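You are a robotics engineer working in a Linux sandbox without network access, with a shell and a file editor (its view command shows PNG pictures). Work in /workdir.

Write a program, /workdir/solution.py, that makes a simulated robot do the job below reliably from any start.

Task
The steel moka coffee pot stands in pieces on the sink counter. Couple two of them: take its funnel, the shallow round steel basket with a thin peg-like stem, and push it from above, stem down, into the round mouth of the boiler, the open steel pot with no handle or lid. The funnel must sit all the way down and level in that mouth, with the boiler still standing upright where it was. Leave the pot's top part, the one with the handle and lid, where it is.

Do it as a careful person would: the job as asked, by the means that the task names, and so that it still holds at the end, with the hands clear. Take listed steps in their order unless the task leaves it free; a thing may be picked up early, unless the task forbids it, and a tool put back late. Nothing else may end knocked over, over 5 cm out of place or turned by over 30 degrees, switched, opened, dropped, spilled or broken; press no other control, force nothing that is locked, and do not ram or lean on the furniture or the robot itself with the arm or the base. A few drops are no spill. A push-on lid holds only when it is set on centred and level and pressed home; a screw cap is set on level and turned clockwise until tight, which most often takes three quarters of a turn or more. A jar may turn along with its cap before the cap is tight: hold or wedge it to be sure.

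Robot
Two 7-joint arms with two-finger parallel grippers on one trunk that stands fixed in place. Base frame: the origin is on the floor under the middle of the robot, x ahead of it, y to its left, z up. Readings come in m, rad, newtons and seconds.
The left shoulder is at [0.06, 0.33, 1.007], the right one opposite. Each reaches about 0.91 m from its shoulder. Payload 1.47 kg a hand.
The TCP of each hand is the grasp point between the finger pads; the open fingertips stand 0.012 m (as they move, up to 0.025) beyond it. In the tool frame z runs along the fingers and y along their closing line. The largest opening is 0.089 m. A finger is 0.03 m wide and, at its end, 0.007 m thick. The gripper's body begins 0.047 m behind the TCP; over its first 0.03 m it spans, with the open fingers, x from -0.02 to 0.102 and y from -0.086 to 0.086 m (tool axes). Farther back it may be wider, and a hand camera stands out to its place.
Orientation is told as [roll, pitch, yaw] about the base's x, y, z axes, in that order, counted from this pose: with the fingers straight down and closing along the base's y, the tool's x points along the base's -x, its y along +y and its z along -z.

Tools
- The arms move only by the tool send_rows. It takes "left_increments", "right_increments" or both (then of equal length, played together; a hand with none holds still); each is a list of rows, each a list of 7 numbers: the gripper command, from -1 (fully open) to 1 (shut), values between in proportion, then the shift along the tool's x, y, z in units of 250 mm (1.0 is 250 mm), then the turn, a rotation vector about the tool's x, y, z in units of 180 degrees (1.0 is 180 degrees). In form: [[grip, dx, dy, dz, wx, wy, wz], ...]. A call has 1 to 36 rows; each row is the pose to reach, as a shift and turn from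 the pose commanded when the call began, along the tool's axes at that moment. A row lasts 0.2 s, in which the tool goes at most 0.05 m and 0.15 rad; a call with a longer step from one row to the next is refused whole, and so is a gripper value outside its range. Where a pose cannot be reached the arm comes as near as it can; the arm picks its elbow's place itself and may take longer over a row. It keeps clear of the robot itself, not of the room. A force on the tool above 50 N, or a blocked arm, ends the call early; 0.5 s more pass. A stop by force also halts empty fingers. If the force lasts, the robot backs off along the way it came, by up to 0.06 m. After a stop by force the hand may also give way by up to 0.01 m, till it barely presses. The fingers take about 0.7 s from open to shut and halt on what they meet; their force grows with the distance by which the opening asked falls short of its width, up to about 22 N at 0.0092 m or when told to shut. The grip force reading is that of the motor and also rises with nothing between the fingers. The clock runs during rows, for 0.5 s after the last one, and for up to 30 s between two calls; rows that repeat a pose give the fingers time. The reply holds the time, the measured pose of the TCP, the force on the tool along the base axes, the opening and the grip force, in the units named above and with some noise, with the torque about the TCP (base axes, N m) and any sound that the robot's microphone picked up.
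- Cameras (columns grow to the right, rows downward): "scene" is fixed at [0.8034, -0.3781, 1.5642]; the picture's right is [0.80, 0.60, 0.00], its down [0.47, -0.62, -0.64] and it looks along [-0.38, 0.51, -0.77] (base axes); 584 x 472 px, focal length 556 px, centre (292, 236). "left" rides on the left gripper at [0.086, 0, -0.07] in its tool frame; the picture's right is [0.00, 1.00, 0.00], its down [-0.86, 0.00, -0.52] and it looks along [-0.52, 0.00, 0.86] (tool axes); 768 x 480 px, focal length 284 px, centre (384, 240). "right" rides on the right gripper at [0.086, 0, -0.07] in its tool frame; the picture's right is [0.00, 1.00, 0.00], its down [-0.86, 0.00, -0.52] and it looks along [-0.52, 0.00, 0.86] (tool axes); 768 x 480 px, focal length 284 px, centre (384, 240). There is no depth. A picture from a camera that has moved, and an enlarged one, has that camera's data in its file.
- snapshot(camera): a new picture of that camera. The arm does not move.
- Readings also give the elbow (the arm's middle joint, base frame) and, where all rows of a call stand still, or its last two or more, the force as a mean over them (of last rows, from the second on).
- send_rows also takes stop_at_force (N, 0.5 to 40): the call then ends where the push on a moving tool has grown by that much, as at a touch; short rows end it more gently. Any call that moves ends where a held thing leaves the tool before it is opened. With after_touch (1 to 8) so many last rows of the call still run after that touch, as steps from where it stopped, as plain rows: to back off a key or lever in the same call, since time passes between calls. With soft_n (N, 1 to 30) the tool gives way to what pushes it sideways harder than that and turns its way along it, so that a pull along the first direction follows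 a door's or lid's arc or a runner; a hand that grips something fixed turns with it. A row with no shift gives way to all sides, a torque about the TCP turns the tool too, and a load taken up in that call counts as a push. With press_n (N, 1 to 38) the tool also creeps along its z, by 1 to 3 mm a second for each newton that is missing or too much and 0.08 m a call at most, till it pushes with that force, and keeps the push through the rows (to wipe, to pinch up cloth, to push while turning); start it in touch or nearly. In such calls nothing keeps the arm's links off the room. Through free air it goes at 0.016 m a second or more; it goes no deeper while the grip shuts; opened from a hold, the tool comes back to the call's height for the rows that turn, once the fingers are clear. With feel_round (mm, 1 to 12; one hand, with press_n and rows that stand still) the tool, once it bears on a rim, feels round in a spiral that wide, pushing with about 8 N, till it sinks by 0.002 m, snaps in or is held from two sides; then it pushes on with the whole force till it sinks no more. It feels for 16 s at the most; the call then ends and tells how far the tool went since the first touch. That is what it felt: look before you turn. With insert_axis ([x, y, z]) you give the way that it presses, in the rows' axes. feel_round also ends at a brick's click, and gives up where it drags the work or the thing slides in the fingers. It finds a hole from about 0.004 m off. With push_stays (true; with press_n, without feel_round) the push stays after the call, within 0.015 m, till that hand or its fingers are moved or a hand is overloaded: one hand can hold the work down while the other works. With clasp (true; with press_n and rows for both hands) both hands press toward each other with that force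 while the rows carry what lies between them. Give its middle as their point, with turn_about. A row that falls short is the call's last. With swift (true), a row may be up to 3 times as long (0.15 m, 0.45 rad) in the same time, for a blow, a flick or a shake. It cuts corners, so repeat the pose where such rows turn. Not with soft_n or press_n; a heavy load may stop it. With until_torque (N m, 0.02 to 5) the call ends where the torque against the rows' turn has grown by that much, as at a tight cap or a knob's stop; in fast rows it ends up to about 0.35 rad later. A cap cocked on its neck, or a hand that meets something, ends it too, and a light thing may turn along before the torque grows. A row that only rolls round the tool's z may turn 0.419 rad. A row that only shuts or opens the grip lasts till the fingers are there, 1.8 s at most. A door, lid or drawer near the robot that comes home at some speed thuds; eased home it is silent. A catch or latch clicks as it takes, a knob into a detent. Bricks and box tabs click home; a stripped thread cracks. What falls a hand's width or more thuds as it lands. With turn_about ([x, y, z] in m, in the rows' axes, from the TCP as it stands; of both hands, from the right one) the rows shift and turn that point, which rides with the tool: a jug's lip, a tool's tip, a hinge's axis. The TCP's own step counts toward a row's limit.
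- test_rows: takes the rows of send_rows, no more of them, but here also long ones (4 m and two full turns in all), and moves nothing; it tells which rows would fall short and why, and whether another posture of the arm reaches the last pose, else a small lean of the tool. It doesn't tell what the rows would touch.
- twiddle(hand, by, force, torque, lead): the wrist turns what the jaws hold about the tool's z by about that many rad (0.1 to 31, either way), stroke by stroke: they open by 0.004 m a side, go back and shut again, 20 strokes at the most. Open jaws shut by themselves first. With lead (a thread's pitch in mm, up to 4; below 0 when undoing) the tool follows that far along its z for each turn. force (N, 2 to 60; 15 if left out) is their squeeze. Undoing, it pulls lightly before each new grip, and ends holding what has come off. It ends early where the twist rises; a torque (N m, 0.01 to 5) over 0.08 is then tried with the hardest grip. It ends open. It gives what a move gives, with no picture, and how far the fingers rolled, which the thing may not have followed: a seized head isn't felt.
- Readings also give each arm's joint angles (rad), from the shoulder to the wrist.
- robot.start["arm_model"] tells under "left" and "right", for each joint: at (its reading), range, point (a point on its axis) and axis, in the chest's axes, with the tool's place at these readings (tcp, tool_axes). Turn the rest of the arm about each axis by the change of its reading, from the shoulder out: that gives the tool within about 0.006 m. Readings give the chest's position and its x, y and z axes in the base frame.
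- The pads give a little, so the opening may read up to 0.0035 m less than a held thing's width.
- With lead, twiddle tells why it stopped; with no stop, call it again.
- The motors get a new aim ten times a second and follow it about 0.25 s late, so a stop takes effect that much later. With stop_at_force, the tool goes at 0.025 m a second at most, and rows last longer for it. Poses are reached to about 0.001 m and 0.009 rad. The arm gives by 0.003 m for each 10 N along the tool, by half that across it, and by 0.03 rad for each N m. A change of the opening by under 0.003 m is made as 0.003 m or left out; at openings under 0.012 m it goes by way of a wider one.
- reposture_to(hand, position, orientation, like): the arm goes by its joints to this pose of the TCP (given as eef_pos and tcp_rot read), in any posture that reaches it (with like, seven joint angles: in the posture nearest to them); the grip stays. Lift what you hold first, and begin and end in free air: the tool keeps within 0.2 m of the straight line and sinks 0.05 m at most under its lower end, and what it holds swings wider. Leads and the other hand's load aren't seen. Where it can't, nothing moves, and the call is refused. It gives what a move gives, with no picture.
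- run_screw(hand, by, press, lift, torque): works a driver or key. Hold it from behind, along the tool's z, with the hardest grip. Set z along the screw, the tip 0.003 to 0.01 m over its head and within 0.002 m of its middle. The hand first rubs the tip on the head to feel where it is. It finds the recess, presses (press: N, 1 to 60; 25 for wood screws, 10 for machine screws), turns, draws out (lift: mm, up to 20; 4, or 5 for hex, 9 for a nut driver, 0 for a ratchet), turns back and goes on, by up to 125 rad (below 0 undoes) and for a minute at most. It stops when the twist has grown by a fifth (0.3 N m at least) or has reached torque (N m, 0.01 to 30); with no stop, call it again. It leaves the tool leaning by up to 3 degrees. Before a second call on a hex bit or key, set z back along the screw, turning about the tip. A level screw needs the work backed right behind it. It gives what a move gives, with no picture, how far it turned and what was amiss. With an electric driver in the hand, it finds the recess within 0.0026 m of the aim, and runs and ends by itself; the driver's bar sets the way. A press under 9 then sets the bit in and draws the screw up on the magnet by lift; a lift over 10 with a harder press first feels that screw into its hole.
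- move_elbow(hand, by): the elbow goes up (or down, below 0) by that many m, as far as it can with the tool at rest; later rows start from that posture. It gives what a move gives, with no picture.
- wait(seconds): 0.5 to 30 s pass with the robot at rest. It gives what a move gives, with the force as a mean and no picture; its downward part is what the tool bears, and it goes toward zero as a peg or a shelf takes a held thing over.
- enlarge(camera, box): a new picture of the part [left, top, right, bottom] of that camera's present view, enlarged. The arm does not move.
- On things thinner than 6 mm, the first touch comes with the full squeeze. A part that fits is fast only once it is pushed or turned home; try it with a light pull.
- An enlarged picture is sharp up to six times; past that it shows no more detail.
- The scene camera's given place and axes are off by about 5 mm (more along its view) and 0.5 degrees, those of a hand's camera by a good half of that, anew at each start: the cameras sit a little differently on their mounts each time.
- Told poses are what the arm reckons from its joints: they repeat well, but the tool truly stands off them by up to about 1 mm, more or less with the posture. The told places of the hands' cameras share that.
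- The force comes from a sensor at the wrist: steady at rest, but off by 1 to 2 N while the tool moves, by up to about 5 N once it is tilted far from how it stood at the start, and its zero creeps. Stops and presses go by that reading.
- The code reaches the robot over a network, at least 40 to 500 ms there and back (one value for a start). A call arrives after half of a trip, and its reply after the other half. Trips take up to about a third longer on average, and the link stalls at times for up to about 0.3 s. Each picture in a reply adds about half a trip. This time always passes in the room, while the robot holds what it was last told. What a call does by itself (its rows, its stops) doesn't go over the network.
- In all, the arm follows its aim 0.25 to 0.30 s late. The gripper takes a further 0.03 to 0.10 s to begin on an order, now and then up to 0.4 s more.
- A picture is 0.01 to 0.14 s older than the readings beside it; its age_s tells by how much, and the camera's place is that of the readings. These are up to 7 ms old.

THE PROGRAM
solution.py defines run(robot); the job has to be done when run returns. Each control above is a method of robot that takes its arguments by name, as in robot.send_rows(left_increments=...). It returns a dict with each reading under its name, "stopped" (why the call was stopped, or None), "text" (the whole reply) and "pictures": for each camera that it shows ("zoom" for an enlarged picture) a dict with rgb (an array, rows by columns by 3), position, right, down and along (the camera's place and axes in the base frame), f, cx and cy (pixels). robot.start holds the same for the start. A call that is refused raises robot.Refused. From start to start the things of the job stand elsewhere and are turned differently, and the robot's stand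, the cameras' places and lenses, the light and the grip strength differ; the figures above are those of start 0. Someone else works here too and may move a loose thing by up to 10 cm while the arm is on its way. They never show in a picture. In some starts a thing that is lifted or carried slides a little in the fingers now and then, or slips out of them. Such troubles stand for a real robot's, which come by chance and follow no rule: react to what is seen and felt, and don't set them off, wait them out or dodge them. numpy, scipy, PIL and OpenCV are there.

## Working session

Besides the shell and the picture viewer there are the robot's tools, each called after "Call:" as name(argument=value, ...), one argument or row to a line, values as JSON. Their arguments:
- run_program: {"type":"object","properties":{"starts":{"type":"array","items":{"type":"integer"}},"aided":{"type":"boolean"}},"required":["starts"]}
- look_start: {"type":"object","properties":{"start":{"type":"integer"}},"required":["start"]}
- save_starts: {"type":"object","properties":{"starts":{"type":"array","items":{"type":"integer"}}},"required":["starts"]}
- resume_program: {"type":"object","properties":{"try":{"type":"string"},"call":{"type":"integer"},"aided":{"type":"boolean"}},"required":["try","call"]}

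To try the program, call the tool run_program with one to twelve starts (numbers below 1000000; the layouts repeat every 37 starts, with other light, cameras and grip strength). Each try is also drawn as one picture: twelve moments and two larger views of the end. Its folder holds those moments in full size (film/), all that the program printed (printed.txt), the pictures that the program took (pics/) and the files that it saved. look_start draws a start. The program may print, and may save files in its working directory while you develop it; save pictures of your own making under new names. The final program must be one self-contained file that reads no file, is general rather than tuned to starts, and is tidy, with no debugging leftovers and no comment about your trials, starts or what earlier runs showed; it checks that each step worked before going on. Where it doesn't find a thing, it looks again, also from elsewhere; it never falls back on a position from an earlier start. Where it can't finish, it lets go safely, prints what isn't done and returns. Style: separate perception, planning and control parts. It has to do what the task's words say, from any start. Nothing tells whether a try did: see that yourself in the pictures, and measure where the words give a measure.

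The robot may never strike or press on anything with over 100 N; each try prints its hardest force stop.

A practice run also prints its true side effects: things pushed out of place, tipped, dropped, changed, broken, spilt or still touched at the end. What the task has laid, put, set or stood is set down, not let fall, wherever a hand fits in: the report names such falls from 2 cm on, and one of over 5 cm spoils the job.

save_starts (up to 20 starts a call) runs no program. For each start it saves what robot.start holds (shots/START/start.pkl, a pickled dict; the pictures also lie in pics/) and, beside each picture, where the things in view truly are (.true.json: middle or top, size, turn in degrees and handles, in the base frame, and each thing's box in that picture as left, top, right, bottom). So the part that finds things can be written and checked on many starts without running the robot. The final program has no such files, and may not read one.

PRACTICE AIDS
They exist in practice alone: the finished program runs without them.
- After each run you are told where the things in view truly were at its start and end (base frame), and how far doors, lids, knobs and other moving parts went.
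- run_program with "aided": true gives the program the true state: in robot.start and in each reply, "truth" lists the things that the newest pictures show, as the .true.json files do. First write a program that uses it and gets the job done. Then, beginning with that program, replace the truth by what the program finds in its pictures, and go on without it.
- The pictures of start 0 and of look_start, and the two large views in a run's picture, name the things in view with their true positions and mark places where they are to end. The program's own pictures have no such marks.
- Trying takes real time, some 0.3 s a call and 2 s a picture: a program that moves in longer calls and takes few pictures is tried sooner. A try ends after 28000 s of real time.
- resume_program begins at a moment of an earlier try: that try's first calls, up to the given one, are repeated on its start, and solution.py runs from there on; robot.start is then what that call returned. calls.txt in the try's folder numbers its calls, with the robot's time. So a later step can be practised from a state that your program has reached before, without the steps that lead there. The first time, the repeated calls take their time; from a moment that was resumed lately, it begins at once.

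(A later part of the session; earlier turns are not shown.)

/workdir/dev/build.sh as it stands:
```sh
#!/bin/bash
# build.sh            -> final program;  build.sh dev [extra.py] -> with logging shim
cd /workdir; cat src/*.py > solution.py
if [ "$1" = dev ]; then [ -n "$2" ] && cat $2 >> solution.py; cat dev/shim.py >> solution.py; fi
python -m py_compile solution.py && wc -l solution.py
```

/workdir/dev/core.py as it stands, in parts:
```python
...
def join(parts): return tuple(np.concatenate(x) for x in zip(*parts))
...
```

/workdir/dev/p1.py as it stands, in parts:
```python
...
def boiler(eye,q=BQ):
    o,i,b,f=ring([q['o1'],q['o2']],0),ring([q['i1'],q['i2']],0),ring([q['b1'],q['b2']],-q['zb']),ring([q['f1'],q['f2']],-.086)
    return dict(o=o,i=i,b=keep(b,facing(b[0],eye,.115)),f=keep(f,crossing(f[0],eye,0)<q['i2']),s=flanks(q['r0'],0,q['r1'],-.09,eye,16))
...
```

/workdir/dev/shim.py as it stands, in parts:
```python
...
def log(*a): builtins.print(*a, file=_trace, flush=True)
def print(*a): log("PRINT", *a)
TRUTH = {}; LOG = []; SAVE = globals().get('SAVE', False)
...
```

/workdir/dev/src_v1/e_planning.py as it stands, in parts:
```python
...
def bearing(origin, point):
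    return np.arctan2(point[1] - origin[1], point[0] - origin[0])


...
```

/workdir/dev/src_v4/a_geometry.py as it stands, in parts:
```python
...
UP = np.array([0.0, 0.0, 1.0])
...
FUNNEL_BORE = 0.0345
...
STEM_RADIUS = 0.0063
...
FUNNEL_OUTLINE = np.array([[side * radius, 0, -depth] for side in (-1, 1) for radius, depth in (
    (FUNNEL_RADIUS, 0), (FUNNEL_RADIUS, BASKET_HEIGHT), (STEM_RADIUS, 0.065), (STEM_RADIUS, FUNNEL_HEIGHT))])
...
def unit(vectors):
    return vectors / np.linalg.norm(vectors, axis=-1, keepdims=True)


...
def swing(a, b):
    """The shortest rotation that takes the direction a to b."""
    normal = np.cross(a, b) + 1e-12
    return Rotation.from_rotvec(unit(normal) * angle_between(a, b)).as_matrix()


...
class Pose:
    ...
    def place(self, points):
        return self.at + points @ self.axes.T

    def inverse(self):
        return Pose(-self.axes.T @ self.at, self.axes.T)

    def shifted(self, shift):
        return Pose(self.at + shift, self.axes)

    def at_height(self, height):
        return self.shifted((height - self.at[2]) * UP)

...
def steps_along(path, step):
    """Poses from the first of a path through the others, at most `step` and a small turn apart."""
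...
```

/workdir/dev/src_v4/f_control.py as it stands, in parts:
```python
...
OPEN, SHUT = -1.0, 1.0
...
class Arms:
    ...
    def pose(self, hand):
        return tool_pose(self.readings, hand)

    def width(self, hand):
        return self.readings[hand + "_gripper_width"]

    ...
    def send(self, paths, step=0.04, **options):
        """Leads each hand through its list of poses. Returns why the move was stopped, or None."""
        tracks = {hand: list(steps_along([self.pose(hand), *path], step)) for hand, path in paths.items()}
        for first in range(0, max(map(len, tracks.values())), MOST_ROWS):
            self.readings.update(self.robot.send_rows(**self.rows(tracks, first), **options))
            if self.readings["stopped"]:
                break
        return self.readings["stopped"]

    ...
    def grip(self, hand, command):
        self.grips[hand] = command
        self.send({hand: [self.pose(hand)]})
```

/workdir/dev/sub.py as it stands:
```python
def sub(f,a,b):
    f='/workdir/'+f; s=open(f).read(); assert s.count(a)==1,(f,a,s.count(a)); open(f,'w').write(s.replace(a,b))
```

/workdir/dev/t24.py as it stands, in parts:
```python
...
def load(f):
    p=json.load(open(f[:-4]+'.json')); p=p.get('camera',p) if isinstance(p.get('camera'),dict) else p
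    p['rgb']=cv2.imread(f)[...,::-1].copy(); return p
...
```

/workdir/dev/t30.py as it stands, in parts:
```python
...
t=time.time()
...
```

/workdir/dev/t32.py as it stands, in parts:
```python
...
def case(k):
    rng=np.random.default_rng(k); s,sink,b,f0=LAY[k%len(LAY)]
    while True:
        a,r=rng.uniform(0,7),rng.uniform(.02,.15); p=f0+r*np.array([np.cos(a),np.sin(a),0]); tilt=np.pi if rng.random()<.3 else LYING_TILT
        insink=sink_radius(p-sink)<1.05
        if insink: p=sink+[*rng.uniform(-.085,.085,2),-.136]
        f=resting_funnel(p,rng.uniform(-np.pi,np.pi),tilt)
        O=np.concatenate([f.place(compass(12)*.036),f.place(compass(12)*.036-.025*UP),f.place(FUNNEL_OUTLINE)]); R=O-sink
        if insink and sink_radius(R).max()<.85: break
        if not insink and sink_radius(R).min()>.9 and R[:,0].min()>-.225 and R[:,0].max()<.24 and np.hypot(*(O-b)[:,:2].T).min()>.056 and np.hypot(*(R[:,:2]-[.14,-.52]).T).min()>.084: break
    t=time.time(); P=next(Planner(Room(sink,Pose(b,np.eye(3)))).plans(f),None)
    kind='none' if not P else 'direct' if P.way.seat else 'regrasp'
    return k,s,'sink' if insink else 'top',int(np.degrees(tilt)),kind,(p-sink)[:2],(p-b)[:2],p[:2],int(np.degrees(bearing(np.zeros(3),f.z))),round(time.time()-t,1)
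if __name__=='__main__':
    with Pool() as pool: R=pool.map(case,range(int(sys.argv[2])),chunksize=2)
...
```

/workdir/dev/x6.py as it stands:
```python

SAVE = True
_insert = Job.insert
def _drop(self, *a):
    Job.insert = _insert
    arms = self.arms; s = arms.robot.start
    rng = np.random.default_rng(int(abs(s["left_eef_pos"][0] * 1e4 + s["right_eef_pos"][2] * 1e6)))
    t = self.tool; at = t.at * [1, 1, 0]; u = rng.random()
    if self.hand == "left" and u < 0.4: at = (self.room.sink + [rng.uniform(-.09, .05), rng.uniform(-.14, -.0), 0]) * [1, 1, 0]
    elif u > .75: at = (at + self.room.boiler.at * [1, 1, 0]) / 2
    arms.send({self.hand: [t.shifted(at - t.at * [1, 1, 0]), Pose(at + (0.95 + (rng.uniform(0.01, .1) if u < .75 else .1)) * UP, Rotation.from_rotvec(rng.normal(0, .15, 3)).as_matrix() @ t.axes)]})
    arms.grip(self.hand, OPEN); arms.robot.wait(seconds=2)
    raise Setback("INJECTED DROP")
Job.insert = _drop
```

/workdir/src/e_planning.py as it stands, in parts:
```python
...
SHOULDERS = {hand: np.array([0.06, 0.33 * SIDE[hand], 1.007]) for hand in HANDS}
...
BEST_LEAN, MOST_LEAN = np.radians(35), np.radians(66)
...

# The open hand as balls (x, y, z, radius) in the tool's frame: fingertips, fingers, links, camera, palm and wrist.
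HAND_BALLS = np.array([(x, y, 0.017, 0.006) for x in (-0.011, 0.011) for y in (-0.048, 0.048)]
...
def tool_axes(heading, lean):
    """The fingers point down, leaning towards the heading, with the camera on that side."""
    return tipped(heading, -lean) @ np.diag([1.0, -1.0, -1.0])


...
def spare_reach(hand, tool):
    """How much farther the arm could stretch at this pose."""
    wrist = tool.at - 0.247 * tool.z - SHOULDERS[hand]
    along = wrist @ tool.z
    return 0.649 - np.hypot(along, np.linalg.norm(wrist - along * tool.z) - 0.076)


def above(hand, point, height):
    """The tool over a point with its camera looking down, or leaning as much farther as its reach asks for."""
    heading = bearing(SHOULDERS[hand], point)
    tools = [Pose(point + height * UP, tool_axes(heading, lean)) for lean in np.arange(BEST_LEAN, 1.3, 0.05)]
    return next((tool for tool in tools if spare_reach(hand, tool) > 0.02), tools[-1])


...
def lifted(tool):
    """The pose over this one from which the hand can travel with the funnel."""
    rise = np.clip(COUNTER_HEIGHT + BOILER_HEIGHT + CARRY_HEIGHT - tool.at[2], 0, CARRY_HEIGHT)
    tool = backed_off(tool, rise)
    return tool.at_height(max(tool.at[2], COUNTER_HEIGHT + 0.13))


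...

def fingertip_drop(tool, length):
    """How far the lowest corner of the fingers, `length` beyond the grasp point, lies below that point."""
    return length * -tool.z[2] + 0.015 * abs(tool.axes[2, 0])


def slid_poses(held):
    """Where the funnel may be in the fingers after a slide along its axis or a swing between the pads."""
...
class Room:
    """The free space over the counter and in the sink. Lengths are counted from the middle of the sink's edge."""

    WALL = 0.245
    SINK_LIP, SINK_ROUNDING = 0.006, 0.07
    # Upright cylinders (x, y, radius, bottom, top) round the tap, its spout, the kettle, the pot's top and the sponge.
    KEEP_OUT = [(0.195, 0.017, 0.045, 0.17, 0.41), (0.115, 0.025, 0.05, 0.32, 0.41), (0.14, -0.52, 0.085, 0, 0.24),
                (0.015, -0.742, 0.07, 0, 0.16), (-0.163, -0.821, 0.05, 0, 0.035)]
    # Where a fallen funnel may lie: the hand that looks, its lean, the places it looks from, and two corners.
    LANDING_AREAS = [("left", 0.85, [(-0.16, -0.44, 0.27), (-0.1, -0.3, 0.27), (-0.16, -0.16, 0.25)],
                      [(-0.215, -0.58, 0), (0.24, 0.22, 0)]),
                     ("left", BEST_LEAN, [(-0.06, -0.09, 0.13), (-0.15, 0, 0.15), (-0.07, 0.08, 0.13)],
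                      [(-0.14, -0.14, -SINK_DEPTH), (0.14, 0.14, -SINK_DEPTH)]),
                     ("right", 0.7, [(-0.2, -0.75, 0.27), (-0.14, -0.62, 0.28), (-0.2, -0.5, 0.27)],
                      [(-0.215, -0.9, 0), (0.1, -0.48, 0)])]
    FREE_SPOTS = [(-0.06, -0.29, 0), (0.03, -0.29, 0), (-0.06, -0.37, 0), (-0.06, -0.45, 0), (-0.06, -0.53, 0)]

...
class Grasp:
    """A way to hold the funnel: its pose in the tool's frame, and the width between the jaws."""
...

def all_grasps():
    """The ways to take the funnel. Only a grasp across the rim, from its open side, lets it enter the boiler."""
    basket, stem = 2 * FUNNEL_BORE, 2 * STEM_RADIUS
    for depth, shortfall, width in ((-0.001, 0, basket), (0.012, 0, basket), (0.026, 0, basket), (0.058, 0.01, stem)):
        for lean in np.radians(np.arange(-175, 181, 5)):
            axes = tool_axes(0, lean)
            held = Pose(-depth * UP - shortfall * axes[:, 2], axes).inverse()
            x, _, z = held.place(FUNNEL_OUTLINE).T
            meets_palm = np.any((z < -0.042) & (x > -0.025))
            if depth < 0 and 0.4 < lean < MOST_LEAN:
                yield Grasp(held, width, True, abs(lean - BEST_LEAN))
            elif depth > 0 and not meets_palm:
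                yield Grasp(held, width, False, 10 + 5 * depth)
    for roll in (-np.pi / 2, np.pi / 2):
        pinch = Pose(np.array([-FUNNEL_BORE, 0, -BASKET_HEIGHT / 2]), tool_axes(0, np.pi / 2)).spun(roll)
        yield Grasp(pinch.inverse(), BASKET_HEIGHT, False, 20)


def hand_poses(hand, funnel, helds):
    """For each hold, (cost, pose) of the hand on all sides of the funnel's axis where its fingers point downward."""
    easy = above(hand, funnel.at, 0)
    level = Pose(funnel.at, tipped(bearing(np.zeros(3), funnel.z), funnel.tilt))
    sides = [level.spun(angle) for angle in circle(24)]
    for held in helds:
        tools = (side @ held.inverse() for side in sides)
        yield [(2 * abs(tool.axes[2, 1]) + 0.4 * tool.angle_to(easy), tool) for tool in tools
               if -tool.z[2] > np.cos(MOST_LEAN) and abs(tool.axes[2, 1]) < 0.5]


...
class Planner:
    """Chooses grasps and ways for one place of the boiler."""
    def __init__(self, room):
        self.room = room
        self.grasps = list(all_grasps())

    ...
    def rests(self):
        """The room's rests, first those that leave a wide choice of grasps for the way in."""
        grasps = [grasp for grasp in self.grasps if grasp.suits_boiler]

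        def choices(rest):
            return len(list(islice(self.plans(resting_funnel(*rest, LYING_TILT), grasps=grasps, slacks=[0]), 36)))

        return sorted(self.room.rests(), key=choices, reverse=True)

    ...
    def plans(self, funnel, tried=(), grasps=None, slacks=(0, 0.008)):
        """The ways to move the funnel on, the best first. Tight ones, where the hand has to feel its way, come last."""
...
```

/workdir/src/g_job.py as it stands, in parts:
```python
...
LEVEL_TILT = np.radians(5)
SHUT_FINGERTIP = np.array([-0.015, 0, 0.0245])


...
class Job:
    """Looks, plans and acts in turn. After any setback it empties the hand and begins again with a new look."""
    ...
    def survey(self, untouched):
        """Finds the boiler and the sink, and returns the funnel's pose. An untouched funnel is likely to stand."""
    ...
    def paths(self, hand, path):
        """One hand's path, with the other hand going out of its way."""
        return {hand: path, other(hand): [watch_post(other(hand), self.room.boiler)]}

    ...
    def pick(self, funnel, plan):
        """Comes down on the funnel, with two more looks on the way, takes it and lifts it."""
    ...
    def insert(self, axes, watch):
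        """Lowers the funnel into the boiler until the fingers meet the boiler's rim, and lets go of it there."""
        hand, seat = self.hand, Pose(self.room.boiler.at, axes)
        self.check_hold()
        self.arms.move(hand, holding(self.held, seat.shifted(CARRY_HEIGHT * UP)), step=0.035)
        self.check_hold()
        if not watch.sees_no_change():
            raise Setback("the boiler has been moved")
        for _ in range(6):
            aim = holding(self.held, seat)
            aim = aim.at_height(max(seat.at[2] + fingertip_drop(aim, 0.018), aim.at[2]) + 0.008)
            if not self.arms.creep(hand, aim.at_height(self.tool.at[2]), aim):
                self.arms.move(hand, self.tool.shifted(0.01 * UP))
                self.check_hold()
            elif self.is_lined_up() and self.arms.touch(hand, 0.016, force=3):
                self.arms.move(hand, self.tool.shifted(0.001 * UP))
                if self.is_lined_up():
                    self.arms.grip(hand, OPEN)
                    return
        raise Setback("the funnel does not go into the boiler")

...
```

```bash
cd /workdir && python - <<'E'
import sys; sys.path.insert(0,'dev')
from sub import sub
sub('src/e_planning.py','''def above(hand, point, height):''','''def route(hand, path, step):
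    """Poses along a path, drawn towards the shoulder wherever a turn on the way would stretch the arm too far."""
    poses = [tool.shifted(max(0.01 - spare_reach(hand, tool), 0) * unit((SHOULDERS[hand] - tool.at) * (1 - UP)))
             for tool in steps_along(path, step)]
    return list(steps_along([path[0], *poses], step))


def above(hand, point, height):''')
sub('src/e_planning.py','''    # Upright cylinders (x, y, radius, bottom, top) round the tap, its spout, the kettle, the pot's top and the sponge.
    KEEP_OUT = [(0.195, 0.017, 0.045, 0.17, 0.41), (0.115, 0.025, 0.05, 0.32, 0.41), (0.14, -0.52, 0.085, 0, 0.24),
                (0.015, -0.742, 0.07, 0, 0.16), (-0.163, -0.821, 0.05, 0, 0.035)]
''','''    # Upright cylinders (x, y, radius, bottom, top) round the tap, the kettle, the pot's top and the sponge.
    KEEP_OUT = [(0.195, 0.017, 0.045, 0.17, 0.41), (0.115, 0.025, 0.05, 0.32, 0.41),
                (0.14, -0.52, 0.085, 0, 0.05), (0.14, -0.52, 0.076, 0, 0.13), (0.14, -0.52, 0.066, 0, 0.24),
                (0.129, -0.458, 0.024, 0.15, 0.22), (0.155, -0.605, 0.035, 0, 0.22),
                (0.015, -0.742, 0.07, 0, 0.16), (-0.163, -0.821, 0.05, 0, 0.035)]
''')
sub('src/f_control.py','''        tracks = {hand: list(steps_along([self.pose(hand), *path], step)) for hand, path in paths.items()}''','''        tracks = {hand: route(hand, [self.pose(hand), *path], step) for hand, path in paths.items()}''')
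sub('src/f_control.py','''            if self.readings["stopped"]:
                break''','''            if self.readings["stopped"] or "out of reach" in self.readings["text"]:
                break''')
E
python dev/t30.py | head -12
python - <<'E'
import json,glob
print([ (s,t['tilt']) for s in range(37) for t in {t['name']:t for f in glob.glob(f'/workdir/shots/{s}/pics/*.true.json') for t in json.load(open(f))['things'] if t['name']=='moka pot' and 'tilt' in t}.values() if t['tilt']])
E
cat > dev/x12.py <<'E'

def run(robot):
    job = Job(robot); arms = job.arms
    job.survey(True)
    rng = np.random.default_rng(int(abs(robot.start["left_eef_pos"][0] * 1e4 + robot.start["right_eef_pos"][2] * 1e6)))
    hand = "left"
    V = [(35, -3), (35, -6), (35, 0), (45, -4), (45, -8), (55, -8), (55, -12), (35, -9), (45, -12)]
    V = [V[i] for i in rng.permutation(len(V))] + [(45, 0), (55, -4), (55, 0)]
    first = True
    for lean, shift in V * 2:
        x = TRUTH['f']; rim = np.array(x['centre']) + 0.043 * UP
        if x['tilt'] > 2: break
        easy = np.degrees(bearing(SHOULDERS[hand], rim)); off = 22.5 if rng.random() < .8 else 0
        h = np.radians(x['yaw'] + off + 45 * round((easy - x['yaw'] - off) / 45))
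        fwd = np.array([np.cos(h), np.sin(h), 0]); side = np.cross(UP, fwd)
        aim = Pose(rim + 0.001 * UP + shift * 1e-3 * fwd, tool_axes(h, np.radians(lean)))
        if first: arms.send(job.paths(hand, [aim.shifted(0.12 * UP)])); first = False
        arms.send({hand: [aim.shifted(0.05 * UP)]}); arms.send({hand: [aim]}, 0.015)
        arms.grip(hand, SHUT); arms.send({hand: [aim.shifted(0.016 * UP)]}, 0.006)
        a, w, ta = np.array(TRUTH['f']['centre']), arms.width(hand), TRUTH['f']['tilt']; rel = arms.pose(hand).at - a
        arms.grip(hand, OPEN); arms.send({hand: [aim.shifted(0.05 * UP)]}, 0.02)
        d = np.array(TRUTH['f']['centre']) - a
        log(f"KICK lean {lean} shift {shift} w {w:.4f} t0 {ta} tcp {rel @ fwd * 1e3:.1f} {rel[2] * 1e3:.0f} fwd {d @ fwd * 1e3:.1f} side {d @ side * 1e3:.1f} t {TRUTH['f']['tilt']}")
E
dev/build.sh dev dev/x12.py; python - <<'E'
import json,glob
for s in range(37):
    d={t['name']:t['centre'] for f in glob.glob(f'/workdir/shots/{s}/pics/*.true.json') for t in json.load(open(f))['things'] if 'centre' in t}
    if 'moka pot' in d and d['moka funnel'][0]<.76 and d['moka funnel'][1]-d['moka pot'][1]>.2: print(s,d['moka funnel'][:2],end='; ')
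E
```

```text
right 0.17453292519943292 [ 0.013  0.007  0.002 -0.003 -0.005 -0.007 -0.007 -0.005 -0.001  0.003  0.01   0.017  0.026  0.036  0.046  0.056]
right 0.17453292519943292 [ 0.015  0.01   0.005  0.002 -0.001 -0.004 -0.005 -0.005 -0.005 -0.003 -0.     0.003  0.007  0.012  0.018  0.024  0.03   0.037  0.043]
right 0.17453292519943292 [ 0.012  0.004 -0.002 -0.007 -0.011 -0.012 -0.012 -0.009 -0.005  0.001  0.009  0.019  0.03   0.043]
right 0.0 [0.053 0.05  0.049 0.048 0.049 0.05  0.053 0.056 0.061 0.066 0.072 0.078 0.085 0.091 0.098]
0.0 right 0.0126 0.121 0 3 [ 0.506  0.157 -0.848] [0.81  0.251 0.53 ]
-0.002 right 0.0126 0.126 0 9 [ 0.586 -0.119 -0.801] [ 0.779 -0.188  0.598]
-0.003 right 0.0126 0.142 0 9 [ 0.575  0.178 -0.799] [0.763 0.236 0.602]
-0.003 right 0.0126 0.1 0 8 [ 0.434  0.134 -0.891] [0.851 0.263 0.454]
-0.003 right 0.0126 0.139 0 9 [ 0.6    0.03  -0.799] [0.799 0.025 0.601]
-0.004 right 0.0126 0.119 6 8 [ 0.528  0.028 -0.849] [0.848 0.028 0.529]
-0.004 right 0.0126 0.103 0 5 [ 0.534 -0.259 -0.804] [ 0.705 -0.388  0.593]
-0.004 right 0.0126 0.026 0 4 [ 0.222 -0.166 -0.961] [-0.7    0.659 -0.276]
[(6, 2), (32, 2)]
1168 solution.py
0 [0.673, 0.134]; 2 [0.727, 0.081]; 9 [0.719, 0.151]; 10 [0.696, 0.177]; 12 [0.665, 0.203]; 14 [0.637, 0.124]; 20 [0.668, -0.034]; 22 [0.677, 0.159]; 31 [0.727, 0.167]; 34 [0.758, 0.088]; 
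```

Call:
run_program(
  starts=[2,9,10,12,22],
  aided=true,
)

```text
start 2: the program ran to its end; ended at 100 s after 77 calls; force stops 0; side effects: none; picture: runs/037_start2/film.png
truly, at the start (base frame, m): moka funnel middle [0.727, 0.081, 0.893], turned -41.0 degrees; moka pot top [0.764, -0.222, 0.854], turned 1.0 degrees; moka pot middle [0.764, -0.222, 0.895], turned 1.0 degrees; sponge middle [0.631, -0.479, 0.87]; moka lid middle [0.8, -0.4, 0.976], turned to -0.0 degrees (shut 0.0, open 100.0)
truly, at the end (base frame, m): moka funnel middle [0.745, 0.072, 0.874], turned -72.0 degrees; moka pot top [0.764, -0.222, 0.854], turned 1.0 degrees; moka pot middle [0.764, -0.222, 0.895], turned 1.0 degrees; kettle lid middle [0.934, -0.178, 1.065], turned to -0.0 degrees (shut 0.0, open 82.0); kettle base middle [0.932, -0.174, 0.862], turned -80.0 degrees; electric kettle middle [0.939, -0.205, 0.966], turned -80.0 degrees; blue cloth middle [0.93, -0.175, 0.851], its own corners [[0.827, -0.275, 0.851], [1.024, -0.28, 0.851], [1.03, -0.082, 0.853], [0.833, -0.076, 0.851]], 100% lying open; sponge middle [0.631, -0.479, 0.87]; kettle switch middle [0.952, -0.277, 0.889], turned to 0.0 degrees (shut 0.0, open 14.0)
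truly, parts that move: moka lid turns from 0 (shut) to 100 (open) degrees: -0 at the start, -0 to -0 on the way, -0 at the end; kettle lid turns from 0 (shut) to 82 (open) degrees: -0 at the start, -0 to -0 on the way, -0 at the end; kettle switch turns from 0 (shut) to 14 (open) degrees: 0 at the start, 0 to 0 on the way, 0 at the end

start 9: the program ran to its end; ended at 23 s after 17 calls; force stops 0; side effects: none; picture: runs/037_start9/film.png
truly, at the start (base frame, m): moka funnel middle [0.719, 0.151, 0.893], turned -128.0 degrees; moka pot top [0.725, -0.094, 0.854], turned 76.0 degrees; sponge middle [0.631, -0.429, 0.87]; moka pot middle [0.725, -0.094, 0.895], turned 76.0 degrees; moka lid middle [0.8, -0.35, 0.976], turned to -0.0 degrees (shut 0.0, open 100.0)
truly, at the end (base frame, m): moka funnel middle [0.735, 0.141, 0.874], turned -114.0 degrees; moka pot top [0.725, -0.094, 0.854], turned 76.0 degrees; moka pot middle [0.725, -0.094, 0.895], turned 76.0 degrees; kettle lid middle [0.934, -0.128, 1.065], turned to -0.0 degrees (shut 0.0, open 82.0); kettle base middle [0.932, -0.124, 0.862], turned -80.0 degrees; electric kettle middle [0.939, -0.155, 0.966], turned -80.0 degrees; blue cloth middle [0.93, -0.125, 0.851], its own corners [[0.827, -0.225, 0.851], [1.024, -0.23, 0.851], [1.03, -0.032, 0.853], [0.833, -0.026, 0.851]], 100% lying open; sponge middle [0.631, -0.429, 0.87]
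truly, parts that move: moka lid turns from 0 (shut) to 100 (open) degrees: -0 at the start, -0 to -0 on the way, -0 at the end; kettle lid turns from 0 (shut) to 82 (open) degrees: -0 at the start, -0 to -0 on the way, -0 at the end

start 10: the program ran to its end; ended at 98 s after 65 calls; force stops 0; side effects: none; picture: runs/037_start10/film.png
truly, at the start (base frame, m): moka funnel middle [0.696, 0.177, 0.893], turned -150.0 degrees; moka pot top [0.688, -0.16, 0.854], turned 96.0 degrees; moka pot middle [0.688, -0.16, 0.895], turned 96.0 degrees; sponge middle [0.581, -0.379, 0.87]; moka lid middle [0.75, -0.3, 0.976], turned to -0.0 degrees (shut 0.0, open 100.0)
truly, at the end (base frame, m): moka funnel middle [0.682, 0.189, 0.874], turned -137.0 degrees; kettle lid middle [0.884, -0.078, 1.065], turned to -0.0 degrees (shut 0.0, open 82.0); electric kettle middle [0.889, -0.105, 0.966], turned -80.0 degrees; kettle base middle [0.882, -0.074, 0.862], turned -80.0 degrees; blue cloth middle [0.88, -0.075, 0.851], its own corners [[0.777, -0.175, 0.851], [0.974, -0.18, 0.851], [0.98, 0.018, 0.853], [0.783, 0.024, 0.851]], 100% lying open; moka pot middle [0.688, -0.16, 0.895], turned 96.0 degrees; sink tap middle [0.903, 0.46, 1.053], turned to 0.0 degrees (shut 0.0, open 120.0); coffee bean jar lid middle [0.56, -0.76, 0.964], turned -90.0 degrees; sponge middle [0.581, -0.379, 0.87]; kettle switch middle [0.902, -0.177, 0.889], turned to 0.0 degrees (shut 0.0, open 14.0); coffee bean jar middle [0.56, -0.76, 0.909], turned -90.0 degrees
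truly, parts that move: moka lid turns from 0 (shut) to 100 (open) degrees: -0 at the start, -0 to -0 on the way, -0 at the end; kettle lid turns from 0 (shut) to 82 (open) degrees: -0 at the start, -0 to -0 on the way, -0 at the end; sink tap turns from 0 (shut) to 120 (open) degrees: 0 at the start, 0 to 0 on the way, 0 at the end; kettle switch turns from 0 (shut) to 14 (open) degrees: 0 at the start, 0 to 0 on the way, 0 at the end

start 12: the program ran to its end; ended at 153 s after 107 calls; force stops 0; side effects: none; picture: runs/037_start12/film.png
truly, at the start (base frame, m): moka funnel middle [0.665, 0.203, 0.893], turned 180.0 degrees; moka pot middle [0.679, -0.103, 0.895], turned 40.0 degrees; sponge middle [0.581, -0.329, 0.87]; moka lid middle [0.75, -0.25, 0.976], turned to -0.0 degrees (shut 0.0, open 100.0)
truly, at the end (base frame, m): moka funnel middle [0.686, 0.218, 0.874], turned 176.0 degrees; moka pot middle [0.679, -0.103, 0.895], turned 40.0 degrees; kettle lid middle [0.884, -0.028, 1.065], turned to -0.0 degrees (shut 0.0, open 82.0); electric kettle middle [0.889, -0.055, 0.966], turned -80.0 degrees; kettle base middle [0.882, -0.024, 0.862], turned -80.0 degrees; blue cloth middle [0.88, -0.025, 0.851], its own corners [[0.777, -0.125, 0.851], [0.974, -0.13, 0.851], [0.98, 0.068, 0.853], [0.783, 0.074, 0.851]], 100% lying open; coffee bean jar lid middle [0.56, -0.71, 0.964], turned -90.0 degrees; sink tap middle [0.903, 0.51, 1.053], turned to 0.0 degrees (shut 0.0, open 120.0); coffee bean jar middle [0.56, -0.71, 0.909], turned -90.0 degrees; kettle switch middle [0.902, -0.127, 0.889], turned to 0.0 degrees (shut 0.0, open 14.0); sponge middle [0.581, -0.329, 0.87]; water jug middle [0.716, -0.55, 0.925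], turned 0.0 degrees
truly, parts that move: moka lid turns from 0 (shut) to 100 (open) degrees: -0 at the start, -0 to -0 on the way, -0 at the end; kettle lid turns from 0 (shut) to 82 (open) degrees: -0 at the start, -0 to -0 on the way, -0 at the end; sink tap turns from 0 (shut) to 120 (open) degrees: 0 at the start, 0 to 0 on the way, 0 at the end; kettle switch turns from 0 (shut) to 14 (open) degrees: 0 at the start, 0 to 0 on the way, 0 at the end

start 22: the program ran to its end; ended at 139 s after 83 calls; force stops 0; side effects: none; picture: runs/037_start22/film.png
truly, at the start (base frame, m): moka funnel middle [0.677, 0.159, 0.893], turned -141.0 degrees; moka pot top [0.733, -0.19, 0.854], turned -30.0 degrees; moka pot middle [0.733, -0.19, 0.895], turned -30.0 degrees
truly, at the end (base frame, m): moka funnel middle [0.677, 0.154, 0.893], turned -142.0 degrees; moka pot top [0.733, -0.19, 0.854], turned -30.0 degrees; moka pot middle [0.733, -0.19, 0.895], turned -30.0 degrees; sink tap middle [0.953, 0.41, 1.053], turned to 0.0 degrees (shut 0.0, open 120.0); kettle lid middle [0.934, -0.128, 1.065], turned to -0.0 degrees (shut 0.0, open 82.0); kettle base middle [0.932, -0.124, 0.862], turned -80.0 degrees; blue cloth middle [0.93, -0.125, 0.851], its own corners [[0.827, -0.225, 0.851], [1.024, -0.23, 0.851], [1.03, -0.032, 0.853], [0.833, -0.026, 0.851]], 100% lying open; electric kettle middle [0.939, -0.155, 0.966], turned -80.0 degrees; sponge middle [0.631, -0.429, 0.87]
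truly, parts that move: moka lid turns from 0 (shut) to 100 (open) degrees: -0 at the start, -0 to -0 on the way, -0 at the end; sink tap turns from 0 (shut) to 120 (open) degrees: 0 at the start, 0 to 0 on the way, 0 at the end; kettle lid turns from 0 (shut) to 82 (open) degrees: -0 at the start, -0 to -0 on the way, -0 at the end
```

```bash
cd /workdir; for d in runs/037_start*; do grep KICK $d/trace.txt | sed "s/^KICK/${d##*start}/"; done | awk '{print}' | sort -k3,3n -k5,5nr -k7,7n
```

```text
12 lean 35 shift 0 w 0.0664 t0 1 tcp -0.8 44 fwd 0.0 side 0.0 t 0
12 lean 35 shift 0 w 0.0664 t0 1 tcp 0.3 44 fwd 0.0 side 0.0 t 1
10 lean 35 shift 0 w 0.0667 t0 1 tcp 0.7 44 fwd 1.0 side -0.1 t 0
22 lean 35 shift 0 w 0.0669 t0 1 tcp 1.6 44 fwd 1.0 side -1.7 t 0
2 lean 35 shift 0 w 0.0720 t0 0 tcp -0.9 44 fwd -0.8 side -0.6 t 0
10 lean 35 shift -3 w 0.0664 t0 0 tcp -3.0 44 fwd 0.1 side 1.0 t 1
12 lean 35 shift -3 w 0.0664 t0 0 tcp -4.1 43 fwd -0.5 side -1.3 t 0
22 lean 35 shift -3 w 0.0664 t0 0 tcp -3.8 44 fwd 0.4 side 1.4 t 0
2 lean 35 shift -3 w 0.0720 t0 0 tcp -3.0 44 fwd 0.0 side 0.0 t 0
10 lean 35 shift -6 w 0.0664 t0 1 tcp -7.1 45 fwd -1.1 side -0.9 t 0
12 lean 35 shift -6 w 0.0664 t0 0 tcp -6.0 44 fwd 0.0 side 0.0 t 0
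12 lean 35 shift -6 w 0.0664 t0 0 tcp -6.8 45 fwd -0.4 side 0.9 t 0
2 lean 35 shift -6 w 0.0664 t0 1 tcp -5.7 45 fwd -0.3 side -2.2 t 2
22 lean 35 shift -6 w 0.0664 t0 1 tcp -6.6 44 fwd -0.5 side 0.9 t 0
10 lean 35 shift -9 w 0.0664 t0 1 tcp -9.2 43 fwd 0.1 side 1.0 t 1
12 lean 35 shift -9 w 0.0664 t0 1 tcp -9.1 44 fwd -0.5 side -1.3 t 0
22 lean 35 shift -9 w 0.0664 t0 0 tcp -9.6 44 fwd 0.0 side 0.0 t 0
12 lean 35 shift -9 w 0.0667 t0 1 tcp -8.2 44 fwd 3.5 side 17.7 t 65
2 lean 35 shift -9 w 0.0668 t0 0 tcp -8.3 44 fwd 0.6 side -1.9 t 0
2 lean 45 shift 0 w 0.0664 t0 0 tcp -0.3 44 fwd 1.9 side 0.7 t 0
12 lean 45 shift 0 w 0.0667 t0 0 tcp 1.0 44 fwd 2.6 side -1.0 t 0
22 lean 45 shift 0 w 0.0720 t0 1 tcp -0.2 44 fwd 0.0 side 0.0 t 0
10 lean 45 shift -4 w 0.0664 t0 0 tcp -4.4 44 fwd -0.5 side -4.0 t 2
12 lean 45 shift -4 w 0.0664 t0 0 tcp -5.0 44 fwd 0.0 side 0.0 t 0
2 lean 45 shift -4 w 0.0664 t0 0 tcp -4.0 44 fwd 0.0 side 0.0 t 0
22 lean 45 shift -4 w 0.0664 t0 1 tcp -4.1 44 fwd 0.0 side 0.0 t 0
10 lean 45 shift -8 w 0.0664 t0 1 tcp -8.3 43 fwd -1.0 side 0.1 t 0
12 lean 45 shift -8 w 0.0664 t0 0 tcp -9.8 44 fwd -0.4 side 0.9 t 0
2 lean 45 shift -8 w 0.0668 t0 1 tcp -9.3 44 fwd 0.4 side 2.2 t 0
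22 lean 45 shift -8 w 0.0669 t0 0 tcp -8.4 44 fwd -0.5 side 0.9 t 0
10 lean 45 shift -12 w 0.0664 t0 1 tcp -13.0 43 fwd -1.1 side -0.8 t 0
22 lean 45 shift -12 w 0.0664 t0 1 tcp -12.7 43 fwd 0.0 side 0.0 t 1
12 lean 45 shift -12 w 0.0719 t0 0 tcp -11.7 43 fwd -0.0 side 1.0 t 0
2 lean 45 shift -12 w 0.0720 t0 1 tcp -11.3 45 fwd 0.6 side -0.8 t 0
12 lean 55 shift 0 w 0.0664 t0 0 tcp -0.1 44 fwd 4.1 side 0.6 t 0
22 lean 55 shift 0 w 0.0669 t0 1 tcp 0.4 45 fwd 6.1 side 3.4 t 3
12 lean 55 shift -4 w 0.0664 t0 0 tcp -4.6 44 fwd 0.4 side -0.9 t 0
2 lean 55 shift -4 w 0.0668 t0 0 tcp -4.0 43 fwd 19.5 side 4.8 t 64
22 lean 55 shift -4 w 0.0720 t0 1 tcp -3.9 43 fwd -0.9 side -1.1 t 0
10 lean 55 shift -8 w 0.0664 t0 1 tcp -9.1 42 fwd -0.8 side 1.1 t 0
12 lean 55 shift -8 w 0.0664 t0 0 tcp -8.3 44 fwd -0.4 side 0.9 t 0
22 lean 55 shift -8 w 0.0664 t0 0 tcp -7.9 44 fwd 0.0 side 0.0 t 0
2 lean 55 shift -8 w 0.0668 t0 1 tcp -7.4 44 fwd 0.0 side 0.0 t 1
12 lean 55 shift -12 w 0.0664 t0 1 tcp -13.2 44 fwd -0.4 side 0.9 t 0
22 lean 55 shift -12 w 0.0664 t0 0 tcp -10.7 44 fwd -0.9 side -0.5 t 0
10 lean 55 shift -12 w 0.0667 t0 0 tcp -13.1 44 fwd -15.2 side 13.4 t 64
12 lean 55 shift -12 w 0.0667 t0 1 tcp -12.1 44 fwd -1.1 side 2.8 t 2
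2 lean 55 shift -12 w 0.0668 t0 1 tcp -10.7 44 fwd -0.7 side -1.3 t 0
9 lean 55 shift -12 w 0.0719 t0 0 tcp -13.6 43 fwd 13.5 side -12.7 t 65
```

```bash
cd /workdir && python - <<'E'
import sys; sys.path.insert(0,'dev')
from sub import sub
s=open('src/e_planning.py').read()
a=s.index('def all_grasps():'); b=s.index('    for roll in (-np.pi / 2, np.pi / 2):')
s=s[:a]+'''def entering_grasps():
    """Grasps across the rim from the funnel's open side, the only ones that let it enter the boiler.

    The pads' lowest corners lie just behind the funnel's axis, so that it leaves them without a swing.
    """
    for lean in np.arange(np.radians(25), MOST_LEAN, np.radians(5)):
        axes = tool_axes(0, lean)
        tool = Pose(np.array([-0.0025 - axes[0] @ PAD_CORNER, 0, 0.001]), axes)
        yield Grasp(tool.inverse(), 2 * FUNNEL_BORE, True, abs(lean - BEST_LEAN))


def other_grasps():
    """Grasps of the basket, the stem or the basket's two faces, by which the funnel can be laid down another way."""
    basket, stem = 2 * FUNNEL_BORE, 2 * STEM_RADIUS
    for depth, shortfall, width in ((0.012, 0, basket), (0.026, 0, basket), (0.058, 0.01, stem)):
        for lean in np.radians(np.arange(-175, 181, 5)):
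            axes = tool_axes(0, lean)
            held = Pose(-depth * UP - shortfall * axes[:, 2], axes).inverse()
            x, _, z = held.place(FUNNEL_OUTLINE).T
            meets_palm = np.any((z < -0.042) & (x > -0.025))
            if not meets_palm:
                yield Grasp(held, width, False, 10 + 5 * depth)
'''+s[b:]
open('src/e_planning.py','w').write(s)
sub('src/e_planning.py','''        self.grasps = list(all_grasps())''','''        self.grasps = [*entering_grasps(), *other_grasps()]''')
sub('src/e_planning.py','''        grasps = [grasp for grasp in self.grasps if grasp.suits_boiler]
''','''        grasps = list(entering_grasps())
''')
sub('src/e_planning.py','''def fingertip_drop(tool, length):
    """How far the lowest corner of the fingers, `length` beyond the grasp point, lies below that point."""
    return length * -tool.z[2] + 0.015 * abs(tool.axes[2, 0])


''','')
sub('src/e_planning.py','''# The open hand as balls''','''# The fingers' lowest corner in the tool's frame, when they hold the basket and when they are shut.
PAD_CORNER, SHUT_FINGERTIP = np.array([[-0.015, 0, 0.018], [-0.015, 0, 0.0245]])
# The open hand as balls''')
sub('src/g_job.py','''SHUT_FINGERTIP = np.array([-0.015, 0, 0.0245])
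''','')
sub('src/g_job.py','''            aim = aim.at_height(max(seat.at[2] + fingertip_drop(aim, 0.018), aim.at[2]) + 0.008)
''','''            aim = aim.shifted((max(seat.at[2] - aim.place(PAD_CORNER)[2], 0) + 0.008) * UP)
''')
E
python - <<'E'
import glob
exec(''.join(open(f).read() for f in sorted(glob.glob('/workdir/src/*.py'))))
for g in entering_grasps():
    t=g.held.inverse(); print(round(g.cost,2),(t.at*1e3).round(1),(t.place(PAD_CORNER)*1e3).round(1))
sh=Pose(np.array([.7155,.0555,1.014]),tool_axes(np.radians(-96+180),np.radians(-39)))
E
cat > dev/t33.py <<'E'
exec(open('dev/t30.py').read().split('# 188')[0].rsplit('for P in',1)[0])
for P in islice(Planner(Room(sink,b)).plans(f),4):
    path=[lifted(P.pick),P.way.path[0]]; R=route(P.hand,path,.035)
    print(P.hand,len(list(steps_along(path,.035))),len(R),np.array([spare_reach(P.hand,t) for t in R]).min().round(4),max(np.linalg.norm(a.at-c.at) for a,c in zip(R,R[1:])).round(3),np.linalg.norm(R[-1].at-path[-1].at).round(5))
E
python dev/t33.py; time python dev/t32.py src 312
```

```text
0.17 [3.5 0.  1. ] [ -2.5   0.  -21.7]
0.09 [1.5 0.  1. ] [ -2.5   0.  -22.1]
0.0 [-0.5  0.   1. ] [ -2.5   0.  -22.3]
0.09 [-2.6  0.   1. ] [ -2.5   0.  -22.4]
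0.17 [-4.6  0.   1. ] [ -2.5   0.  -22.3]
0.26 [-6.6  0.   1. ] [ -2.5   0.  -22.1]
0.35 [-8.6  0.   1. ] [ -2.5   0.  -21.6]
0.44 [-10.6   0.    1. ] [ -2.5   0.  -21. ]
0.52 [-12.5   0.    1. ] [ -2.5   0.  -20.2]
right 15 15 0.0482 0.019 0.0
right 18 18 0.0549 0.016 0.0
right 12 12 0.0364 0.024 0.0
right 15 15 0.0458 0.019 0.0
76 35 top 65 none [ 0.09 -0.32] [0.18 0.06] [0.89 0.12] 79 0.1
100 32 top 180 none [ 0.2  -0.34] [0.28 0.24] [0.94 0.05] -164 0.2
179 34 top 65 none [ 0.1  -0.18] [0.15 0.41] [0.9  0.11] -133 0.1
194 17 top 180 none [ 0.16 -0.39] [0.22 0.16] [0.91 0.05] -6 5.1
262 6 top 65 none [ 0.13 -0.36] [0.22 0.2 ] [0.87 0.03] 106 0.1
[(('sink', 65, 'direct'), 1), (('sink', 65, 'regrasp'), 3), (('sink', 180, 'regrasp'), 5), (('top', 65, 'direct'), 156), (('top', 65, 'none'), 3), (('top', 65, 'regrasp'), 51), (('top', 180, 'none'), 2), (('top', 180, 'regrasp'), 91)] max t 7.3
real	5m20.810s
user	10m21.155s
sys	0m0.124s
```

```bash
cd /workdir; rm -rf /tmp/v && mkdir /tmp/v && cp src/*.py /tmp/v && sed -i 's/abs(tool.axes\[2, 1\]) < 0.5\]/abs(tool.axes[2, 1]) < 0.72]/' /tmp/v/e_planning.py && cat > dev/t34.py <<'E'
import sys
exec(open('dev/t32.py').read().split("if __name__")[0].replace("return k,s,","if P: print('   ',P.hand,P.grasp.width,'slant',int(np.degrees(np.arcsin(P.pick.axes[2,1]))),P.pick.z)\n    return k,s,"))
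for k in map(int,sys.argv[2:]): print(*case(k))
E
python dev/t34.py /tmp/v 76 100 179 194 262
```

```text
    left 0.069 slant 39 [ 0.61 -0.23 -0.76]
76 35 top 65 direct [ 0.09 -0.32] [0.18 0.06] [0.89 0.12] 79 0.1
100 32 top 180 none [ 0.2  -0.34] [0.28 0.24] [0.94 0.05] -164 0.2
179 34 top 65 none [ 0.1  -0.18] [0.15 0.41] [0.9  0.11] -133 0.2
194 17 top 180 none [ 0.16 -0.39] [0.22 0.16] [0.91 0.05] -6 5.2
262 6 top 65 none [ 0.13 -0.36] [0.22 0.2 ] [0.87 0.03] 106 0.2
```

```bash
cd /workdir && dev/build.sh dev dev/x6.py
```

```text
1164 solution.py
```

Call:
run_program(
  starts=[187,188,217,154,157,180],
  aided=true,
)

```text
start 187: the program ran to its end; ended at 249 s after 124 calls; force stops 0; side effects: none; picture: runs/038_start187/film.png
truly, at the start (base frame, m): moka funnel middle [0.727, 0.081, 0.893], turned -41.0 degrees
truly, at the end (base frame, m): moka funnel middle [0.764, -0.223, 0.897], turned 166.0 degrees; moka pot top [0.764, -0.222, 0.854], turned 1.0 degrees; sponge middle [0.631, -0.479, 0.87]
truly, parts that move: kettle lid turns from 0 (shut) to 82 (open) degrees: -0 at the start, -0 to -0 on the way, -0 at the end; moka lid turns from 0 (shut) to 100 (open) degrees: -0 at the start, -0 to -0 on the way, -0 at the end; kettle switch turns from 0 (shut) to 14 (open) degrees: 0 at the start, 0 to 0 on the way, 0 at the end; sink tap turns from 0 (shut) to 120 (open) degrees: 0 at the start, 0 to 0 on the way, 0 at the end

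start 188: the program ran to its end; ended at 906 s after 395 calls; force stops 0; side effects: none; picture: runs/038_start188/film.png
truly, at the start (base frame, m): moka funnel middle [0.677, -0.013, 0.893], turned -144.0 degrees; moka pot middle [0.614, -0.172, 0.895], turned 13.0 degrees; moka lid middle [0.7, -0.45, 0.976], turned to -0.0 degrees (shut 0.0, open 100.0); sponge middle [0.531, -0.529, 0.87]; kettle lid middle [0.834, -0.228, 1.065], turned to -0.0 degrees (shut 0.0, open 82.0); moka top middle [0.725, -0.45, 0.909], turned 0.0 degrees; electric kettle middle [0.839, -0.255, 0.966], turned -80.0 degrees
truly, at the end (base frame, m): moka funnel middle [0.612, -0.165, 0.897], turned 134.0 degrees; moka pot middle [0.614, -0.172, 0.895], turned 14.0 degrees; moka lid middle [0.7, -0.45, 0.976], turned to -0.0 degrees (shut 0.0, open 100.0); kettle lid middle [0.834, -0.228, 1.065], turned to -0.0 degrees (shut 0.0, open 82.0); sponge middle [0.531, -0.529, 0.87]
truly, parts that move: moka lid turns from 0 (shut) to 100 (open) degrees: -0 at the start, -0 to -0 on the way, -0 at the end; kettle lid turns from 0 (shut) to 82 (open) degrees: -0 at the start, -0 to -0 on the way, -0 at the end; kettle switch turns from 0 (shut) to 14 (open) degrees: 0 at the start, 0 to 0 on the way, 0 at the end; sink tap turns from 0 (shut) to 120 (open) degrees: 0 at the start, 0 to 0 on the way, 0 at the end

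start 217: the program ran to its end; ended at 534 s after 221 calls; force stops 0; side effects: none; picture: runs/038_start217/film.png
truly, at the start (base frame, m): moka funnel middle [0.851, 0.096, 0.893], turned -114.0 degrees; moka pot middle [0.655, -0.182, 0.897], turned 91.0 degrees; sponge middle [0.581, -0.429, 0.87]
truly, at the end (base frame, m): moka funnel middle [0.659, -0.182, 0.899], turned -113.0 degrees; moka pot middle [0.656, -0.182, 0.897], turned 91.0 degrees; sponge middle [0.581, -0.429, 0.87]; moka lid middle [0.75, -0.35, 0.976], turned to -0.0 degrees (shut 0.0, open 100.0)
truly, parts that move: moka lid turns from 0 (shut) to 100 (open) degrees: -0 at the start, -0 to -0 on the way, -0 at the end; kettle lid turns from 0 (shut) to 82 (open) degrees: -0 at the start, -0 to -0 on the way, -0 at the end; kettle switch turns from 0 (shut) to 14 (open) degrees: 0 at the start, 0 to 0 on the way, 0 at the end; sink tap turns from 0 (shut) to 120 (open) degrees: 0 at the start, 0 to 0 on the way, 0 at the end

start 154: the program ran to its end; ended at 1128 s after 445 calls; force stops 0; side effects: none; picture: runs/038_start154/film.png
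truly, at the start (base frame, m): moka funnel middle [0.783, 0.071, 0.893], turned -177.0 degrees; moka pot top [0.653, -0.17, 0.856], turned 165.0 degrees; moka pot middle [0.655, -0.17, 0.897], turned 165.0 degrees; sponge middle [0.581, -0.429, 0.87]; moka lid middle [0.75, -0.35, 0.976], turned to -0.0 degrees (shut 0.0, open 100.0); moka top middle [0.775, -0.35, 0.909], turned 0.0 degrees
truly, at the end (base frame, m): moka funnel middle [0.641, -0.188, 0.9], turned 67.0 degrees; moka pot middle [0.642, -0.182, 0.898], turned 167.0 degrees; sponge middle [0.581, -0.429, 0.87]; moka lid middle [0.75, -0.35, 0.976], turned to -0.0 degrees (shut 0.0, open 100.0)
truly, parts that move: moka lid turns from 0 (shut) to 100 (open) degrees: -0 at the start, -0 to -0 on the way, -0 at the end; kettle lid turns from 0 (shut) to 82 (open) degrees: -0 at the start, -0 to -0 on the way, -0 at the end; kettle switch turns from 0 (shut) to 14 (open) degrees: 0 at the start, 0 to 0 on the way, 0 at the end; sink tap turns from 0 (shut) to 120 (open) degrees: 0 at the start, 0 to 0 on the way, 0 at the end

start 157: the program ran to its end; ended at 740 s after 297 calls; force stops 0; side effects: none; picture: runs/038_start157/film.png
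truly, at the start (base frame, m): moka funnel middle [0.719, 0.151, 0.893], turned -128.0 degrees
truly, at the end (base frame, m): moka funnel middle [0.726, -0.094, 0.897], turned -10.0 degrees; sponge middle [0.631, -0.429, 0.87]; moka lid middle [0.8, -0.35, 0.976], turned to -0.0 degrees (shut 0.0, open 100.0)
truly, parts that move: moka lid turns from 0 (shut) to 100 (open) degrees: -0 at the start, -0 to -0 on the way, -0 at the end; kettle lid turns from 0 (shut) to 82 (open) degrees: -0 at the start, -0 to -0 on the way, -0 at the end; kettle switch turns from 0 (shut) to 14 (open) degrees: 0 at the start, 0 to 0 on the way, 0 at the end; sink tap turns from 0 (shut) to 120 (open) degrees: 0 at the start, 0 to 0 on the way, 0 at the end

start 180: the program ran to its end; ended at 479 s after 231 calls; force stops 0; side effects: none; picture: runs/038_start180/film.png
truly, at the start (base frame, m): moka funnel middle [0.851, 0.096, 0.893], turned -114.0 degrees; moka pot top [0.654, -0.182, 0.856], turned 91.0 degrees; moka pot middle [0.655, -0.182, 0.897], turned 91.0 degrees; sponge middle [0.581, -0.429, 0.87]; moka lid middle [0.75, -0.35, 0.976], turned to -0.0 degrees (shut 0.0, open 100.0); moka top middle [0.775, -0.35, 0.909], turned 0.0 degrees
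truly, at the end (base frame, m): moka funnel middle [0.659, -0.185, 0.899], turned -110.0 degrees; moka pot middle [0.653, -0.183, 0.898], turned 91.0 degrees; sponge middle [0.581, -0.429, 0.87]; moka lid middle [0.75, -0.35, 0.976], turned to -0.0 degrees (shut 0.0, open 100.0)
truly, parts that move: moka lid turns from 0 (shut) to 100 (open) degrees: -0 at the start, -0 to -0 on the way, -0 at the end; kettle lid turns from 0 (shut) to 82 (open) degrees: -0 at the start, -0 to -0 on the way, -0 at the end; kettle switch turns from 0 (shut) to 14 (open) degrees: 0 at the start, 0 to 0 on the way, 0 at the end; sink tap turns from 0 (shut) to 120 (open) degrees: 0 at the start, 0 to 0 on the way, 0 at the end
```

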